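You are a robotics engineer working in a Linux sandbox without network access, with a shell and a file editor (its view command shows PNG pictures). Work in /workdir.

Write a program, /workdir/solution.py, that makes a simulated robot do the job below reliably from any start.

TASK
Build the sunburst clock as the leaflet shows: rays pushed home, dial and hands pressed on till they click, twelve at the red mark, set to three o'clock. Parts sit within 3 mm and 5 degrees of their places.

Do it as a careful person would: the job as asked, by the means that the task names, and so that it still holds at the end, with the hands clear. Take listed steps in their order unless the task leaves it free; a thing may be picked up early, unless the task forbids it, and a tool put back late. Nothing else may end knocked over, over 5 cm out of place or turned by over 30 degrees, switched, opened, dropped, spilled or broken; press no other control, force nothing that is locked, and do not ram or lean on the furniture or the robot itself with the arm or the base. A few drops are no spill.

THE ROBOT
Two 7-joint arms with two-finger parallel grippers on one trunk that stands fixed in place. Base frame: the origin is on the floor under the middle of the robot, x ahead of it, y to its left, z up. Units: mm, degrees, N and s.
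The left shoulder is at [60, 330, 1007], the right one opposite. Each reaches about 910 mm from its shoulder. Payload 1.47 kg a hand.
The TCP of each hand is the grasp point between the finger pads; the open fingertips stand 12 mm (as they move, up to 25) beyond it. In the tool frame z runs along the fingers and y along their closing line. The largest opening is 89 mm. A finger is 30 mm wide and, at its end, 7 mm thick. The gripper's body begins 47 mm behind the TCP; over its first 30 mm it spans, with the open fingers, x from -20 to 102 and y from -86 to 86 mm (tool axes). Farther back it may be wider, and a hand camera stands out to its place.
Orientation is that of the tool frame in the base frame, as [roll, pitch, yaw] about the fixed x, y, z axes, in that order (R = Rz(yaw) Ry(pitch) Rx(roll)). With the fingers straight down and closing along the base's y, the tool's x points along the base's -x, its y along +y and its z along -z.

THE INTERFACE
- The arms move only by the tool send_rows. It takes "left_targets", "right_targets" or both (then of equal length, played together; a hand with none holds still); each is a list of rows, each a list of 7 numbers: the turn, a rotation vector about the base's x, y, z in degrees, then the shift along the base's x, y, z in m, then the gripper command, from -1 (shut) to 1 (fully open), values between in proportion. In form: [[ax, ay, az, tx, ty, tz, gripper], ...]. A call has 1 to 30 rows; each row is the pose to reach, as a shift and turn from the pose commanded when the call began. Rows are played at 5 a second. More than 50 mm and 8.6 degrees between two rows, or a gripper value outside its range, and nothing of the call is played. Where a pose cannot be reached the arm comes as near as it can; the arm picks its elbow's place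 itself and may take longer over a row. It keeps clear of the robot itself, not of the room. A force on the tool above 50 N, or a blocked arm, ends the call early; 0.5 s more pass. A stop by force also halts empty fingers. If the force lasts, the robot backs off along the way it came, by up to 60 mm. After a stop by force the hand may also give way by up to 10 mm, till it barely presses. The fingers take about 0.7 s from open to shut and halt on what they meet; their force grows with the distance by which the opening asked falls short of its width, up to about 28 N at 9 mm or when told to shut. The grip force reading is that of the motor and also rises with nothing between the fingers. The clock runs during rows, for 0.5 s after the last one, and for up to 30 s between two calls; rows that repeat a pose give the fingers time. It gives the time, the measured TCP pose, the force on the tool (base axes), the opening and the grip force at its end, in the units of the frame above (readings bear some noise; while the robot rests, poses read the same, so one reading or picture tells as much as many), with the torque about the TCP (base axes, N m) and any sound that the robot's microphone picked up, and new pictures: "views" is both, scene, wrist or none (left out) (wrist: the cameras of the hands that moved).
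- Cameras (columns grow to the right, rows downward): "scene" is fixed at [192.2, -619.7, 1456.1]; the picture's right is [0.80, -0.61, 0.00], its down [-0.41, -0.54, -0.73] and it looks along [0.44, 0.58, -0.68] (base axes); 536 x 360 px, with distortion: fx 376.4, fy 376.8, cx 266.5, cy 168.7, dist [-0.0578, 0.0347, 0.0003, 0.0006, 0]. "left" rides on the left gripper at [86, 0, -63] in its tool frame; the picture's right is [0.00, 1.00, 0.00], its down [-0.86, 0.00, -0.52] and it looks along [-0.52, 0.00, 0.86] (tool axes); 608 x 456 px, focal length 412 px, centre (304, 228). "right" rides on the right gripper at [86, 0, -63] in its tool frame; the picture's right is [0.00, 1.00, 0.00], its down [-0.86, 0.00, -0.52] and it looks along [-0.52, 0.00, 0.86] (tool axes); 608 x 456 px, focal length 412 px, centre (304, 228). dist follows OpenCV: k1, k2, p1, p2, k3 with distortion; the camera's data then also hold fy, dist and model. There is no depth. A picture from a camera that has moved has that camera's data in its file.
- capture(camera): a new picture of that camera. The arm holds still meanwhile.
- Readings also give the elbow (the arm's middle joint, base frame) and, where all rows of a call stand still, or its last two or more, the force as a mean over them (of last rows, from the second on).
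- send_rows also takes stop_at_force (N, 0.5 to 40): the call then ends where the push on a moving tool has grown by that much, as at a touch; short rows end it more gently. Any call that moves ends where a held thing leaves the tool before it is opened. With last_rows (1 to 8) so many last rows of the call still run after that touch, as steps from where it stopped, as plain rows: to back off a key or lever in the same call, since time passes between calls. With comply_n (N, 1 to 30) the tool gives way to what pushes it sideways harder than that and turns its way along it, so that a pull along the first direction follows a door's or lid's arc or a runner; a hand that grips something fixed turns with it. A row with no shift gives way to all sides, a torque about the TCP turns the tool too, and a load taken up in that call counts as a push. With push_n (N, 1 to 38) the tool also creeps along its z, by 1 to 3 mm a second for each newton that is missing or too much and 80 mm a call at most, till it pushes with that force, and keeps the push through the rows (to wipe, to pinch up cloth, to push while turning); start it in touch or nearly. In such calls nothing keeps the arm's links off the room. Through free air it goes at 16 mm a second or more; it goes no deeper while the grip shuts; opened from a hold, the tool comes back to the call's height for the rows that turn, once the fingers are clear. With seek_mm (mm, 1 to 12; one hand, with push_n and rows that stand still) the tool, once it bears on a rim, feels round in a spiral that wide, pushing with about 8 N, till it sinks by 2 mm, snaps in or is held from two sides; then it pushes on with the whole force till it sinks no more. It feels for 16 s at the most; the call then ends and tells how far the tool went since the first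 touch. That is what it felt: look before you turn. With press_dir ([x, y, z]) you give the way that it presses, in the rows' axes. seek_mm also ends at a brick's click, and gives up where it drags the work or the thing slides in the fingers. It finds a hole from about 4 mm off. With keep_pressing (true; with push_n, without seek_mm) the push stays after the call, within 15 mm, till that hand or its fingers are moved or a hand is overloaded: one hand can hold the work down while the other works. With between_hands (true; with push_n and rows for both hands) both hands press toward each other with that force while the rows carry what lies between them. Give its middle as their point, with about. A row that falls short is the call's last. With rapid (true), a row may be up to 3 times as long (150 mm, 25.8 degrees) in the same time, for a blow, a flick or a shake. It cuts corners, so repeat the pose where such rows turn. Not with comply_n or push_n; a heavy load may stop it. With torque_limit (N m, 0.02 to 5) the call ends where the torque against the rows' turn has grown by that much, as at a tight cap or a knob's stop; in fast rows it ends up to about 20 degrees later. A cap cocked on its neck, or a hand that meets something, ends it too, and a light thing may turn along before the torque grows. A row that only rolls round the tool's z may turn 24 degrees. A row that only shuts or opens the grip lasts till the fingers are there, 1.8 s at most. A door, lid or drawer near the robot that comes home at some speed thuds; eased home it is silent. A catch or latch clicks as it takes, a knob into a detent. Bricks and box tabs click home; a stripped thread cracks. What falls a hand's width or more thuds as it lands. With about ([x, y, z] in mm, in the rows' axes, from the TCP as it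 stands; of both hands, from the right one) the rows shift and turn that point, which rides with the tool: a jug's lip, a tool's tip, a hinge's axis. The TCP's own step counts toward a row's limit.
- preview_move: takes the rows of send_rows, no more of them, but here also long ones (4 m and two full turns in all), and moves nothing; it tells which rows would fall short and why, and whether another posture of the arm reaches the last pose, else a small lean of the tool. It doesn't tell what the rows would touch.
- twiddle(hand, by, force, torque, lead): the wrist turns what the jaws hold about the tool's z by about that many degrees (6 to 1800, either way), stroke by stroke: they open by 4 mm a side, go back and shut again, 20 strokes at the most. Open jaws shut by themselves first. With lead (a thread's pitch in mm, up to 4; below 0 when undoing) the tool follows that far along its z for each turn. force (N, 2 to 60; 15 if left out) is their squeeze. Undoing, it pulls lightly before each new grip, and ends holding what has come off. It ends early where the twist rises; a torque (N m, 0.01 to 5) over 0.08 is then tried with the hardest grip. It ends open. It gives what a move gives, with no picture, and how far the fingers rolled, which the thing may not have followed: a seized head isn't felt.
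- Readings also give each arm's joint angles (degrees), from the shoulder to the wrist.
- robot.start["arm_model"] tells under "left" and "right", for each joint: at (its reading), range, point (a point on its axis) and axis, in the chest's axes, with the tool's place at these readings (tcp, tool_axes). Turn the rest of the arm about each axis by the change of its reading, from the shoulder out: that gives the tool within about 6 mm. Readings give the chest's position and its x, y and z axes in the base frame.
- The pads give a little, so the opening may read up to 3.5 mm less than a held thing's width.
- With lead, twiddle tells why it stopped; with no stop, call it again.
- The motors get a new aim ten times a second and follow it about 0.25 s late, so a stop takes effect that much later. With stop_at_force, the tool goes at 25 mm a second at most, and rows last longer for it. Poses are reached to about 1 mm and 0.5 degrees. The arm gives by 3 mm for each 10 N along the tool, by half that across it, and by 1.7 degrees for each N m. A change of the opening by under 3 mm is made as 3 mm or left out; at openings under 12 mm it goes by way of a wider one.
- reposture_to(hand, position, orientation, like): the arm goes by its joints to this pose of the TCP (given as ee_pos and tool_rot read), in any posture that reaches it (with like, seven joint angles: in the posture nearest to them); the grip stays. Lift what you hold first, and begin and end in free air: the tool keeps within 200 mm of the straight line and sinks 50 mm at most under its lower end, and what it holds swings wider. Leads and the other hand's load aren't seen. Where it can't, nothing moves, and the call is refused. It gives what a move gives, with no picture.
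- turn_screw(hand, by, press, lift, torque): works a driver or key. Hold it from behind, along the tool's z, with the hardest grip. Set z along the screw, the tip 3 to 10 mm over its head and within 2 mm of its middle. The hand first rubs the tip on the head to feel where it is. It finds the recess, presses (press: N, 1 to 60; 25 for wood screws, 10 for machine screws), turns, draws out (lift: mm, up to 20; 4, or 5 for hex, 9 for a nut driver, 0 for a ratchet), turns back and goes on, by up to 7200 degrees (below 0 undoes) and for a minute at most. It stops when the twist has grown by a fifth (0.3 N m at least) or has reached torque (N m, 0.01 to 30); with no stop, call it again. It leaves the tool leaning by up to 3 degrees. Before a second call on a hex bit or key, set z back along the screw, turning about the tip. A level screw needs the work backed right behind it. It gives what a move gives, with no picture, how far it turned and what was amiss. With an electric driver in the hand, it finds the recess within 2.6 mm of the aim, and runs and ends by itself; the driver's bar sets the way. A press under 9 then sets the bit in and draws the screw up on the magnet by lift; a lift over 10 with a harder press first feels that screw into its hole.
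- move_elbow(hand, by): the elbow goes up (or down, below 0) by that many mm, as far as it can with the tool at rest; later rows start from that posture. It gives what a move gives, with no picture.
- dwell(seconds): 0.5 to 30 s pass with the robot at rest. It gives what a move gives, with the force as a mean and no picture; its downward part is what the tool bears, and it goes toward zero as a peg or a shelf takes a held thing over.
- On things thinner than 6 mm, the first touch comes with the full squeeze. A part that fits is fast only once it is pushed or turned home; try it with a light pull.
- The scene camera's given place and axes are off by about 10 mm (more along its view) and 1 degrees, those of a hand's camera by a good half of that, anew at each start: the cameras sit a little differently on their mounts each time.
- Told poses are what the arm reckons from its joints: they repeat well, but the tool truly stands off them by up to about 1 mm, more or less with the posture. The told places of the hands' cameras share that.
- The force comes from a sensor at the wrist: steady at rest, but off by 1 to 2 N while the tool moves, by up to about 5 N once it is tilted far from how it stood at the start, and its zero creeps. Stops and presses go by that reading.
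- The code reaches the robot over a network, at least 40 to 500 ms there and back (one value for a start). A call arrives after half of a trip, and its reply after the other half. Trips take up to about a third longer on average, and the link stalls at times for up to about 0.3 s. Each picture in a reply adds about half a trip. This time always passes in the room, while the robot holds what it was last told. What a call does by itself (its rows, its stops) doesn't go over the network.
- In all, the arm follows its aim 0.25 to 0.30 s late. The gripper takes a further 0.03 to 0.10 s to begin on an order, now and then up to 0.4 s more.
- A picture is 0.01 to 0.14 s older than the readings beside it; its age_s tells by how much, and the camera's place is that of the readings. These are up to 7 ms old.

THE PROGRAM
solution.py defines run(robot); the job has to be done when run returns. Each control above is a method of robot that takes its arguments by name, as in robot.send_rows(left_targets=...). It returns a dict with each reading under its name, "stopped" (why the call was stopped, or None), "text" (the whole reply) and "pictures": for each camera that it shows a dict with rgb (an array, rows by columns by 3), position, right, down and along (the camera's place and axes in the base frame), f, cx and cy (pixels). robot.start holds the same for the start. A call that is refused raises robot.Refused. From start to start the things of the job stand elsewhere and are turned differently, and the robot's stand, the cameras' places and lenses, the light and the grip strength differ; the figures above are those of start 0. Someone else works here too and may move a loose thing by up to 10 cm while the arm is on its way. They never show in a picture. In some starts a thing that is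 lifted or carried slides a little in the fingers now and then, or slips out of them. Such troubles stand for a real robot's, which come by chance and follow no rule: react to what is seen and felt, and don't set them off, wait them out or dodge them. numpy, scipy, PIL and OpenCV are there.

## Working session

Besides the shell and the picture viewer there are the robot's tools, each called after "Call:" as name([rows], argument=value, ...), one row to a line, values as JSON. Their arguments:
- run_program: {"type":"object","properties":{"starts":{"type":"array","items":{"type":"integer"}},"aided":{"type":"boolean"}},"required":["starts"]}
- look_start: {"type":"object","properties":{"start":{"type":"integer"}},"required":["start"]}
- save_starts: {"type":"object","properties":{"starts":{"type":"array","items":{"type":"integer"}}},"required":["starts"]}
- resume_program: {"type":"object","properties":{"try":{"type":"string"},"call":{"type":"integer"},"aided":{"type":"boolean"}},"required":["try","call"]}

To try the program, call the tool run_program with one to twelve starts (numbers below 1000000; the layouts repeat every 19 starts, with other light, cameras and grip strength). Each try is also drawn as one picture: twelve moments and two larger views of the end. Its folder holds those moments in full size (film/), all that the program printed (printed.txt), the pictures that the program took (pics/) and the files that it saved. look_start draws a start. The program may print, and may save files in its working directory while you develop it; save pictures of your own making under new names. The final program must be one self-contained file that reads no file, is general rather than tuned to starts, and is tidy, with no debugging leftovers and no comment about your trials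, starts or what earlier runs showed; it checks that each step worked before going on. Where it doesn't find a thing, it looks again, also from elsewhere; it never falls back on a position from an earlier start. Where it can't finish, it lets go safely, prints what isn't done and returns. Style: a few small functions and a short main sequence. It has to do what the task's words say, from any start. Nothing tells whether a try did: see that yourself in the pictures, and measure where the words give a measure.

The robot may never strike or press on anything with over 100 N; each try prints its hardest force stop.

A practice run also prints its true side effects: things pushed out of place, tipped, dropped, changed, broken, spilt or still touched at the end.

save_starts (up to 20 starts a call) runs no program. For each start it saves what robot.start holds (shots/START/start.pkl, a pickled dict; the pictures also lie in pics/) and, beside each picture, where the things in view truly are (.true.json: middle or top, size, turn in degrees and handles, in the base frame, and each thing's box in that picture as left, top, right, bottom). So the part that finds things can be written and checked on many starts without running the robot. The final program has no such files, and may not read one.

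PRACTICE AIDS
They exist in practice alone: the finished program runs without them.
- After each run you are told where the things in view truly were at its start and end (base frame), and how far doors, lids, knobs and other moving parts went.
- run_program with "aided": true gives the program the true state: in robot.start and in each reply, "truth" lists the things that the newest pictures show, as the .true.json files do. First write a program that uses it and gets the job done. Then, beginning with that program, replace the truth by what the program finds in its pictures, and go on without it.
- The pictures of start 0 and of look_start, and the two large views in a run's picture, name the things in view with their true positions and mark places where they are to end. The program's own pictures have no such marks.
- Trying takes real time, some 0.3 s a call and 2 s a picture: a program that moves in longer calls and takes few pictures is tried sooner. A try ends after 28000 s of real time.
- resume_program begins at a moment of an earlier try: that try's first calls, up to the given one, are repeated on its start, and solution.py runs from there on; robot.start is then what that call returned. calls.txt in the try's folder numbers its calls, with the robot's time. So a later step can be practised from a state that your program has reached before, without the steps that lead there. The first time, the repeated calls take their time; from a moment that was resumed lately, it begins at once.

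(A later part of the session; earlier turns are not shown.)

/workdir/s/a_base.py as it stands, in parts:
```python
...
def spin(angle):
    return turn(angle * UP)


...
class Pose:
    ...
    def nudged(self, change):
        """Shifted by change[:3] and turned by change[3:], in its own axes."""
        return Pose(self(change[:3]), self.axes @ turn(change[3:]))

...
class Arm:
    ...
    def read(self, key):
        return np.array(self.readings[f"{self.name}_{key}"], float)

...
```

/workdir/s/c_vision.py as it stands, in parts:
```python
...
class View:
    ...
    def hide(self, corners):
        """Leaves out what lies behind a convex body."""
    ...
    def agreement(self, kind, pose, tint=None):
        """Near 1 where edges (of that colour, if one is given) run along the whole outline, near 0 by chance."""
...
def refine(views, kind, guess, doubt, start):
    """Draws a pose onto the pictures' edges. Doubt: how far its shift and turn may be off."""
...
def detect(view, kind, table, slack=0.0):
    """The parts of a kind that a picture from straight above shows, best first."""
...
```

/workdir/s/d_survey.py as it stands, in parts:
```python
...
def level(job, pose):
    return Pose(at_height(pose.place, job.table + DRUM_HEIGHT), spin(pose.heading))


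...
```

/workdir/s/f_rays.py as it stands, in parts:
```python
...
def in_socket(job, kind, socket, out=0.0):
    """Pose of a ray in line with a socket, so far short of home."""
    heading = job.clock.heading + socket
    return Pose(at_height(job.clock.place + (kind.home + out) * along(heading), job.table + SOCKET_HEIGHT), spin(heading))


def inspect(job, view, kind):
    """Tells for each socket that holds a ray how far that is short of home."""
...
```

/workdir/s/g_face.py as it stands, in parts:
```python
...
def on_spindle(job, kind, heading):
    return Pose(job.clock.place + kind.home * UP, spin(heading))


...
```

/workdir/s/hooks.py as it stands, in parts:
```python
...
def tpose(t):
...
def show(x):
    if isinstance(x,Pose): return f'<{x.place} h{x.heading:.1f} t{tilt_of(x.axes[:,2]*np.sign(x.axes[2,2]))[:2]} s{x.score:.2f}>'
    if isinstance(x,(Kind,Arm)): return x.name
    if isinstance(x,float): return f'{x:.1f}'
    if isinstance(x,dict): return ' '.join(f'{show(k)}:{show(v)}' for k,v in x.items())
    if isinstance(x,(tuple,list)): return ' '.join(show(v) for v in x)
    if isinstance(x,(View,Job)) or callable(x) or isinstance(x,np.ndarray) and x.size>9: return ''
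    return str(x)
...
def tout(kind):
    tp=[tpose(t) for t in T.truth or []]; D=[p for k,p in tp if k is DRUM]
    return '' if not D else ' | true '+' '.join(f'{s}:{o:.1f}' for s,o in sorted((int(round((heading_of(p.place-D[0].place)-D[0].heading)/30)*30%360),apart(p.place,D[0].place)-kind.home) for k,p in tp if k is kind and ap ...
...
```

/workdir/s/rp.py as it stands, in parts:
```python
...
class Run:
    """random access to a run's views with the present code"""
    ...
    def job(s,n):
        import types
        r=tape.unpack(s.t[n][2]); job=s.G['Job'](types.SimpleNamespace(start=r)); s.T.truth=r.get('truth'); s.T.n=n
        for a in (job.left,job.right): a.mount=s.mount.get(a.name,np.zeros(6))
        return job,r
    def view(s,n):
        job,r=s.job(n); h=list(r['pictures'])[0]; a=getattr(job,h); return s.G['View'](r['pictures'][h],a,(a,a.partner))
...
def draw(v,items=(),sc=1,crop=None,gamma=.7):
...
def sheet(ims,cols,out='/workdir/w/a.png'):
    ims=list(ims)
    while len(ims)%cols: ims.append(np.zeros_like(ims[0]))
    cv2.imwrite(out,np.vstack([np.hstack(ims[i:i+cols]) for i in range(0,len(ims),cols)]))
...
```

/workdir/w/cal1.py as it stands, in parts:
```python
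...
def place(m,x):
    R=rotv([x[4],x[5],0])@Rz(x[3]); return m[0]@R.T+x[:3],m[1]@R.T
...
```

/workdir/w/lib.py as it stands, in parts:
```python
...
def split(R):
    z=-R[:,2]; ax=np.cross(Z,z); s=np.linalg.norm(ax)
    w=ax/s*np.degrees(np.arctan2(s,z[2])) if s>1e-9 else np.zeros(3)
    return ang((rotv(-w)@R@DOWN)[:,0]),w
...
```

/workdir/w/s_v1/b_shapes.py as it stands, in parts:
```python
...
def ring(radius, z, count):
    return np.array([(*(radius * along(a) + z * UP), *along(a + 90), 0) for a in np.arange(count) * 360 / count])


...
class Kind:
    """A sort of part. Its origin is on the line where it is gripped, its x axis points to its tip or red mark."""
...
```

View /workdir/w/a.png

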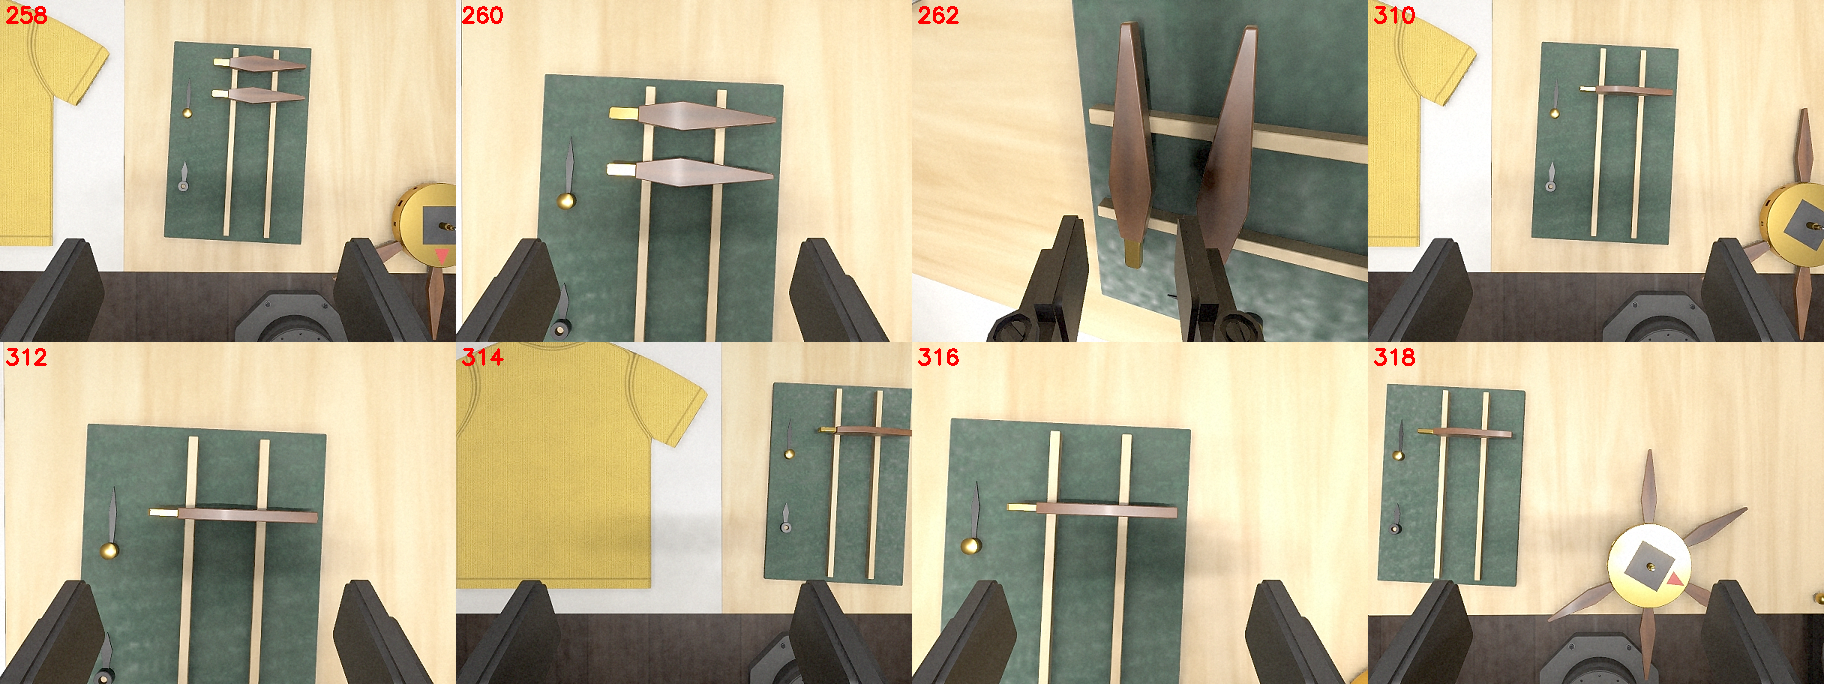

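```bash
cd /workdir/s; cp -r /workdir/s /workdir/w/s_v2 2>/dev/null; cat > t20.py <<'E'
from rp import *
import re,time
ims=[]
for run in ('025_start65','025_start67','025_start72','025_start74'):
    R=Run(run); G=R.G; globals().update({k:v for k,v in G.items() if k[0]!='_' and k not in('R','G','run','np','sys')})
    L=open(R.d+'/log.txt').read().split('\n')
    ns=[int(l.split()[0]) for l in L if 'find dial' in l and abs(float(re.search(r'<\[(.*?)\]',l)[1].split()[2])-756)<3 and float(re.search(r'<\[(.*?)\]',l)[1].split()[0])<620]
    for n in ns[:9:2]+ns[-1:]:
        v=R.view(n); job,_=R.job(n); tp=[tpose(t) for t in R.T.truth]; D=[p for k,p in tp if k is DRUM][0]
        dial=detect(v,DIAL,730)[0]; job.clock=level(job,Pose(dial.place,spin(D.heading+11)))
        dial=refine([v],DIAL,on_spindle(job,DIAL,dial.heading),(2,2,.5,.2,.2,1),np.zeros(6)); job.clock.place[:2]=dial.place[:2]
        v.hide(job.clock(ring(68,6,32)[:,:3]))
        f=lambda a: sum(v.agreement(WALNUT,in_socket(job,WALNUT,s+a).nudged(DROOP)) for s in SOCKETS[WALNUT])
        A=np.arange(-30,30,.5); S=np.array([f(a) for a in A]); a=A[S.argmax()]
        job.clock=Pose(job.clock.place,spin(job.clock.heading+a)); job.filled=set(range(0,360,30))
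        print(run[-2:],n,'err',round(a+11,1),'score %.2f next %.2f'%(S.max(),S[abs(A-a)>4].max()),show(inspect(job,v,WALNUT)),tout(WALNUT)); print('        ',show(inspect(job,v,ROD)),tout(ROD))
    ims.append(draw(v,[(WALNUT,in_socket(job,WALNUT,s).nudged(DROOP)) for s in SOCKETS[WALNUT]]+[(Kind('',[],(),0,lines=ring(68,6,90)),job.clock)],sc=2,crop=(800,800)))
sheet(ims[:2],2)
E
python t20.py
```

```text
  780 inspect 0:0.1 60:-0.4 120:0.9 180:-0.2 240:-0.8 300:0.5 | true 0:0.1 60:0.0 120:-0.0 180:0.8 240:0.3 300:1.2
65 780 err -1.0 score 4.77 next 1.27 0:0.1 60:-0.4 120:0.9 180:-0.2 240:-0.8 300:0.5  | true 0:0.1 60:0.0 120:-0.0 180:0.8 240:0.3 300:1.2
  780 inspect 30:1.6 90:0.7 150:0.2 210:1.4 270:-0.2 330:0.4 | true 30:1.6 90:0.1 150:-0.0 210:1.3 270:1.6 330:0.9
         30:1.6 90:0.7 150:0.2 210:1.4 270:-0.2 330:0.4  | true 30:1.6 90:0.1 150:-0.0 210:1.3 270:1.6 330:0.9
  793 inspect 0:-0.1 60:-0.3 120:0.8 180:-0.3 240:-0.9 300:0.5 | true 0:-0.6 60:0.3 120:1.0 180:0.8 240:0.0 300:0.2
65 793 err -1.0 score 4.87 next 1.37 0:-0.1 60:-0.3 120:0.8 180:-0.3 240:-0.9 300:0.5  | true 0:-0.6 60:0.3 120:1.0 180:0.8 240:0.0 300:0.2
  793 inspect 30:1.7 90:0.9 150:0.1 210:1.2 270:0.2 330:0.3 | true 30:1.3 90:0.8 150:0.9 210:1.6 270:0.8 330:-0.0
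         30:1.7 90:0.9 150:0.1 210:1.2 270:0.2 330:0.3  | true 30:1.3 90:0.8 150:0.9 210:1.6 270:0.8 330:-0.0
  815 inspect 0:0.0 60:-0.4 120:0.8 180:-0.1 240:-0.6 300:0.6 | true 0:0.1 60:0.0 120:-0.0 180:0.8 240:0.3 300:1.2
65 815 err -1.0 score 4.81 next 1.38 0:0.0 60:-0.4 120:0.8 180:-0.1 240:-0.6 300:0.6  | true 0:0.1 60:0.0 120:-0.0 180:0.8 240:0.3 300:1.2
  815 inspect 30:1.6 90:0.7 150:0.2 210:1.4 270:0.4 330:0.4 | true 30:1.6 90:0.1 150:-0.0 210:1.3 270:1.6 330:0.9
         30:1.6 90:0.7 150:0.2 210:1.4 270:0.4 330:0.4  | true 30:1.6 90:0.1 150:-0.0 210:1.3 270:1.6 330:0.9
  823 inspect 0:-0.1 60:-0.1 120:0.7 180:-0.1 240:-0.5 300:0.7 | true 0:0.1 60:0.0 120:-0.0 180:0.8 240:0.3 300:1.2
65 823 err -1.0 score 4.85 next 1.25 0:-0.1 60:-0.1 120:0.7 180:-0.1 240:-0.5 300:0.7  | true 0:0.1 60:0.0 120:-0.0 180:0.8 240:0.3 300:1.2
  823 inspect 30:1.7 90:0.6 150:0.0 210:1.5 270:0.0 330:0.5 | true 30:1.6 90:0.1 150:-0.0 210:1.3 270:1.6 330:0.9
         30:1.7 90:0.6 150:0.0 210:1.5 270:0.0 330:0.5  | true 30:1.6 90:0.1 150:-0.0 210:1.3 270:1.6 330:0.9
  859 inspect 0:0.1 60:-0.6 120:0.7 180:-0.0 240:-0.5 300:0.8 | true 0:0.1 60:0.0 120:-0.0 180:0.8 240:0.3 300:1.2
65 859 err -1.0 score 4.70 next 1.21 0:0.1 60:-0.6 120:0.7 180:-0.0 240:-0.5 300:0.8  | true 0:0.1 60:0.0 120:-0.0 180:0.8 240:0.3 300:1.2
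  859 inspect 30:1.5 90:0.6 150:0.2 210:1.6 270:0.2 330:0.3 | true 30:1.6 90:0.1 150:-0.0 210:1.3 270:1.6 330:0.9
         30:1.5 90:0.6 150:0.2 210:1.6 270:0.2 330:0.3  | true 30:1.6 90:0.1 150:-0.0 210:1.3 270:1.6 330:0.9
  1104 inspect 0:0.2 60:-0.4 120:0.9 180:-0.0 240:-0.7 300:0.6 | true 0:0.1 60:0.3 120:0.7 180:1.6 240:0.0 300:0.2
65 1104 err -0.5 score 4.49 next 1.33 0:0.2 60:-0.4 120:0.9 180:-0.0 240:-0.7 300:0.6  | true 0:0.1 60:0.3 120:0.7 180:1.6 240:0.0 300:0.2
  1104 inspect 30:1.5 90:0.3 150:0.1 210:3.7 270:3.9 330:1.5 | true 30:1.6 90:0.1 150:0.6 210:4.3 270:5.1 330:1.3
         30:1.5 90:0.3 150:0.1 210:3.7 270:3.9 330:1.5  | true 30:1.6 90:0.1 150:0.6 210:4.3 270:5.1 330:1.3
  798 inspect 0:0.3 60:-0.5 120:0.2 180:-0.9 240:-0.3 300:1.0 | true 0:0.8 60:0.7 120:-0.2 180:0.1 240:0.5 300:0.7
67 798 err -0.5 score 4.81 next 1.16 0:0.3 60:-0.5 120:0.2 180:-0.9 240:-0.3 300:1.0  | true 0:0.8 60:0.7 120:-0.2 180:0.1 240:0.5 300:0.7
  798 inspect 30:-0.3 90:-0.4 150:-0.2 210:1.2 270:0.4 330:1.1 | true 30:-0.3 90:-0.7 150:0.4 210:2.6 270:0.8 330:1.1
         30:-0.3 90:-0.4 150:-0.2 210:1.2 270:0.4 330:1.1  | true 30:-0.3 90:-0.7 150:0.4 210:2.6 270:0.8 330:1.1
  822 inspect 0:0.0 60:-0.3 120:0.7 180:-0.7 240:-0.3 300:0.5 | true 0:0.8 60:0.5 120:-0.2 180:0.1 240:0.5 300:0.7
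67 822 err -0.5 score 4.82 next 1.15 0:0.0 60:-0.3 120:0.7 180:-0.7 240:-0.3 300:0.5  | true 0:0.8 60:0.5 120:-0.2 180:0.1 240:0.5 300:0.7
  822 inspect 30:-0.4 90:-0.1 150:0.2 210:0.9 270:0.1 330:0.7 | true 30:-0.3 90:0.0 150:0.4 210:2.6 270:0.8 330:1.1
         30:-0.4 90:-0.1 150:0.2 210:0.9 270:0.1 330:0.7  | true 30:-0.3 90:0.0 150:0.4 210:2.6 270:0.8 330:1.1
  854 inspect 0:0.2 60:-0.4 120:0.7 180:-0.4 240:0.1 300:0.8 | true 0:0.8 60:0.5 120:-0.2 180:0.1 240:0.5 300:0.7
67 854 err -0.5 score 4.75 next 1.15 0:0.2 60:-0.4 120:0.7 180:-0.4 240:0.1 300:0.8  | true 0:0.8 60:0.5 120:-0.2 180:0.1 240:0.5 300:0.7
  854 inspect 30:-0.3 90:0.0 150:0.3 210:0.8 270:0.2 330:0.9 | true 30:-0.3 90:-0.7 150:0.4 210:2.6 270:0.8 330:1.1
         30:-0.3 90:0.0 150:0.3 210:0.8 270:0.2 330:0.9  | true 30:-0.3 90:-0.7 150:0.4 210:2.6 270:0.8 330:1.1
  892 inspect 0:-0.1 60:-0.5 120:0.6 180:-0.6 240:0.0 300:0.8 | true 0:0.1 60:0.7 120:1.0 180:0.1 240:0.2 300:-0.2
67 892 err -0.5 score 4.77 next 1.16 0:-0.1 60:-0.5 120:0.6 180:-0.6 240:0.0 300:0.8  | true 0:0.1 60:0.7 120:1.0 180:0.1 240:0.2 300:-0.2
  892 inspect 30:-0.0 90:-0.2 150:0.2 210:1.0 270:0.4 330:1.4 | true 30:0.4 90:0.0 150:0.4 210:2.8 270:-0.7 330:1.3
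         30:-0.0 90:-0.2 150:0.2 210:1.0 270:0.4 330:1.4  | true 30:0.4 90:0.0 150:0.4 210:2.8 270:-0.7 330:1.3
  912 inspect 0:-0.2 60:-0.5 120:0.3 180:-0.6 240:-0.3 300:0.6 | true 0:0.8 60:1.7 120:0.5 180:0.1 240:0.2 300:-0.2
67 912 err -0.5 score 4.61 next 1.16 0:-0.2 60:-0.5 120:0.3 180:-0.6 240:-0.3 300:0.6  | true 0:0.8 60:1.7 120:0.5 180:0.1 240:0.2 300:-0.2
  912 inspect 30:0.1 90:5.8 150:6.2 210:0.7 270:0.2 330:-0.2 | true 30:0.8 90:5.7 150:5.0 210:1.9 270:0.0 330:-0.3
         30:0.1 90:5.8 150:6.2 210:0.7 270:0.2 330:-0.2  | true 30:0.8 90:5.7 150:5.0 210:1.9 270:0.0 330:-0.3
  1074 inspect 0:0.6 60:0.0 120:0.9 180:-0.1 240:-0.4 300:0.6 | true 0:1.3 60:1.5 120:-0.3 180:-0.1 240:0.4 300:0.6
67 1074 err -0.5 score 5.01 next 1.27 0:0.6 60:0.0 120:0.9 180:-0.1 240:-0.4 300:0.6  | true 0:1.3 60:1.5 120:-0.3 180:-0.1 240:0.4 300:0.6
  1074 inspect 30:1.5 90:-0.0 150:0.7 210:10.6 270:0.1 330:3.7 | true 30:2.5 90:0.4 150:0.2 210:10.0 270:-0.4 330:4.7
         30:1.5 90:-0.0 150:0.7 210:10.6 270:0.1 330:3.7  | true 30:2.5 90:0.4 150:0.2 210:10.0 270:-0.4 330:4.7
  749 inspect 0:0.1 60:-0.4 120:0.1 180:-1.1 240:-0.4 300:0.4 | true 0:0.9 60:1.2 120:0.5 180:-0.1 240:0.3 300:0.3
72 749 err -1.0 score 4.79 next 1.21 0:0.1 60:-0.4 120:0.1 180:-1.1 240:-0.4 300:0.4  | true 0:0.9 60:1.2 120:0.5 180:-0.1 240:0.3 300:0.3
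  749 inspect 30:0.4 90:0.1 150:-0.0 210:0.2 270:0.1 330:1.4 | true 30:1.1 90:0.5 150:0.2 210:0.3 270:-0.3 330:2.1
         30:0.4 90:0.1 150:-0.0 210:0.2 270:0.1 330:1.4  | true 30:1.1 90:0.5 150:0.2 210:0.3 270:-0.3 330:2.1
  772 inspect 0:-0.2 60:-0.6 120:0.2 180:-0.8 240:-0.1 300:0.5 | true 0:0.5 60:-0.3 120:-0.1 180:-0.1 240:0.6 300:1.2
72 772 err -0.5 score 4.79 next 1.34 0:-0.2 60:-0.6 120:0.2 180:-0.8 240:-0.1 300:0.5  | true 0:0.5 60:-0.3 120:-0.1 180:-0.1 240:0.6 300:1.2
  772 inspect 30:-0.1 90:0.0 150:0.1 210:0.4 270:0.8 330:1.3 | true 30:-0.3 90:-0.4 150:-0.1 210:1.7 270:1.7 330:2.5
         30:-0.1 90:0.0 150:0.1 210:0.4 270:0.8 330:1.3  | true 30:-0.3 90:-0.4 150:-0.1 210:1.7 270:1.7 330:2.5
  815 inspect 0:-0.2 60:-0.4 120:0.7 180:-0.2 240:0.0 300:0.3 | true 0:0.5 60:1.0 120:-0.1 180:-0.3 240:0.6 300:0.4
72 815 err -0.5 score 4.69 next 1.28 0:-0.2 60:-0.4 120:0.7 180:-0.2 240:0.0 300:0.3  | true 0:0.5 60:1.0 120:-0.1 180:-0.3 240:0.6 300:0.4
  815 inspect 30:0.0 90:0.5 150:0.7 210:0.8 270:0.0 330:1.2 | true 30:0.5 90:0.5 150:0.2 210:0.3 270:0.7 330:2.5
         30:0.0 90:0.5 150:0.7 210:0.8 270:0.0 330:1.2  | true 30:0.5 90:0.5 150:0.2 210:0.3 270:0.7 330:2.5
  869 inspect 0:-0.1 60:-0.6 120:0.5 180:-0.3 240:0.1 300:0.3 | true 0:-0.5 60:0.6 120:0.5 180:0.9 240:1.0 300:-0.2
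72 869 err -0.5 score 4.69 next 1.25 0:-0.1 60:-0.6 120:0.5 180:-0.3 240:0.1 300:0.3  | true 0:-0.5 60:0.6 120:0.5 180:0.9 240:1.0 300:-0.2
  869 inspect 30:0.0 90:0.7 150:0.9 210:-0.0 270:-0.4 330:1.0 | true 30:-0.3 90:0.7 150:1.2 210:1.7 270:0.5 330:1.5
         30:0.0 90:0.7 150:0.9 210:-0.0 270:-0.4 330:1.0  | true 30:-0.3 90:0.7 150:1.2 210:1.7 270:0.5 330:1.5
  896 inspect 0:0.1 60:-0.6 120:0.4 180:-0.6 240:-0.0 300:0.7 | true 0:0.2 60:-0.2 120:0.2 180:0.2 240:0.8 300:0.0
72 896 err 0.0 score 4.61 next 1.36 0:0.1 60:-0.6 120:0.4 180:-0.6 240:-0.0 300:0.7  | true 0:0.2 60:-0.2 120:0.2 180:0.2 240:0.8 300:0.0
  896 inspect 30:8.9 90:6.7 150:1.5 210:0.0 270:0.2 330:1.4 | true 30:7.5 90:5.1 150:1.6 210:0.6 270:0.2 330:2.6
         30:8.9 90:6.7 150:1.5 210:0.0 270:0.2 330:1.4  | true 30:7.5 90:5.1 150:1.6 210:0.6 270:0.2 330:2.6
  1014 inspect 0:0.6 60:-0.9 120:0.2 180:-0.2 240:-0.3 300:0.7 | true 0:1.2 60:0.9 120:0.2 180:0.2 240:-0.5 300:0.2
72 1014 err -1.0 score 4.76 next 1.23 0:0.6 60:-0.9 120:0.2 180:-0.2 240:-0.3 300:0.7  | true 0:1.2 60:0.9 120:0.2 180:0.2 240:-0.5 300:0.2
  1014 inspect 30:1.8 90:0.3 150:0.8 210:7.5 330:12.1 | true 30:2.3 90:1.1 150:0.8 210:6.7 270:14.6 330:13.8
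         30:1.8 90:0.3 150:0.8 210:7.5 330:12.1  | true 30:2.3 90:1.1 150:0.8 210:6.7 270:14.6 330:13.8
  877 inspect 0:0.1 60:0.2 120:1.5 180:0.2 240:0.3 300:-0.1 | true 0:0.0 60:-0.2 120:0.1 180:0.3 240:1.7 300:0.1
74 877 err -0.5 score 4.27 next 1.27 0:0.1 60:0.2 120:1.5 180:0.2 240:0.3 300:-0.1  | true 0:0.0 60:-0.2 120:0.1 180:0.3 240:1.7 300:0.1
  877 inspect 30:0.9 90:1.2 150:1.4 210:0.9 270:1.0 330:0.9 | true 30:0.0 90:0.4 150:0.4 210:0.8 270:1.6 330:1.6
         30:0.9 90:1.2 150:1.4 210:0.9 270:1.0 330:0.9  | true 30:0.0 90:0.4 150:0.4 210:0.8 270:1.6 330:1.6
  891 inspect 0:0.3 60:0.1 120:1.1 180:-0.1 240:0.2 300:0.2 | true 0:0.0 60:-0.2 120:0.1 180:0.3 240:1.7 300:0.1
74 891 err 0.0 score 4.32 next 1.31 0:0.3 60:0.1 120:1.1 180:-0.1 240:0.2 300:0.2  | true 0:0.0 60:-0.2 120:0.1 180:0.3 240:1.7 300:0.1
  891 inspect 30:1.0 90:1.1 150:1.0 210:0.8 270:1.2 330:1.0 | true 30:0.0 90:0.4 150:0.4 210:0.8 270:1.6 330:1.6
         30:1.0 90:1.1 150:1.0 210:0.8 270:1.2 330:1.0  | true 30:0.0 90:0.4 150:0.4 210:0.8 270:1.6 330:1.6
  914 inspect 0:0.2 60:-0.4 120:0.9 180:0.1 240:0.5 300:0.2 | true 0:0.7 60:0.0 120:0.1 180:0.0 240:1.0 300:0.8
74 914 err -0.5 score 4.34 next 1.27 0:0.2 60:-0.4 120:0.9 180:0.1 240:0.5 300:0.2  | true 0:0.7 60:0.0 120:0.1 180:0.0 240:1.0 300:0.8
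  914 inspect 30:0.4 90:0.7 150:1.3 210:1.4 270:1.4 330:0.8 | true 30:0.0 90:0.1 150:0.4 210:0.8 270:1.6 330:1.6
         30:0.4 90:0.7 150:1.3 210:1.4 270:1.4 330:0.8  | true 30:0.0 90:0.1 150:0.4 210:0.8 270:1.6 330:1.6
  936 inspect 0:-0.2 60:-0.4 120:0.9 180:0.1 240:0.4 300:0.4 | true 0:0.5 60:-0.9 120:0.1 180:0.7 240:1.3 300:0.8
74 936 err 0.0 score 4.32 next 1.20 0:-0.2 60:-0.4 120:0.9 180:0.1 240:0.4 300:0.4  | true 0:0.5 60:-0.9 120:0.1 180:0.7 240:1.3 300:0.8
  936 inspect 30:0.3 90:0.6 150:0.7 210:1.8 270:2.4 330:1.0 | true 30:-0.7 90:0.4 150:0.4 210:1.5 270:2.3 330:1.9
         30:0.3 90:0.6 150:0.7 210:1.8 270:2.4 330:1.0  | true 30:-0.7 90:0.4 150:0.4 210:1.5 270:2.3 330:1.9
  967 inspect 0:0.0 60:-0.8 120:0.5 180:-0.2 240:0.4 300:0.6 | true 0:0.5 60:-0.6 120:-0.6 180:-0.2 240:1.3 300:0.8
74 967 err 0.0 score 4.18 next 1.19 0:0.0 60:-0.8 120:0.5 180:-0.2 240:0.4 300:0.6  | true 0:0.5 60:-0.6 120:-0.6 180:-0.2 240:1.3 300:0.8
  967 inspect 30:0.1 90:0.6 150:0.7 210:1.7 270:1.9 330:0.9 | true 30:-0.7 90:0.1 150:0.4 210:2.2 270:2.3 330:2.2
         30:0.1 90:0.6 150:0.7 210:1.7 270:1.9 330:0.9  | true 30:-0.7 90:0.1 150:0.4 210:2.2 270:2.3 330:2.2
  967 inspect 0:0.0 60:-0.8 120:0.5 180:-0.2 240:0.4 300:0.6 | true 0:0.5 60:-0.6 120:-0.6 180:-0.2 240:1.3 300:0.8
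74 967 err 0.0 score 4.18 next 1.19 0:0.0 60:-0.8 120:0.5 180:-0.2 240:0.4 300:0.6  | true 0:0.5 60:-0.6 120:-0.6 180:-0.2 240:1.3 300:0.8
  967 inspect 30:0.1 90:0.6 150:0.7 210:1.7 270:1.9 330:0.9 | true 30:-0.7 90:0.1 150:0.4 210:2.2 270:2.3 330:2.2
         30:0.1 90:0.6 150:0.7 210:1.7 270:1.9 330:0.9  | true 30:-0.7 90:0.1 150:0.4 210:2.2 270:2.3 330:2.2
```

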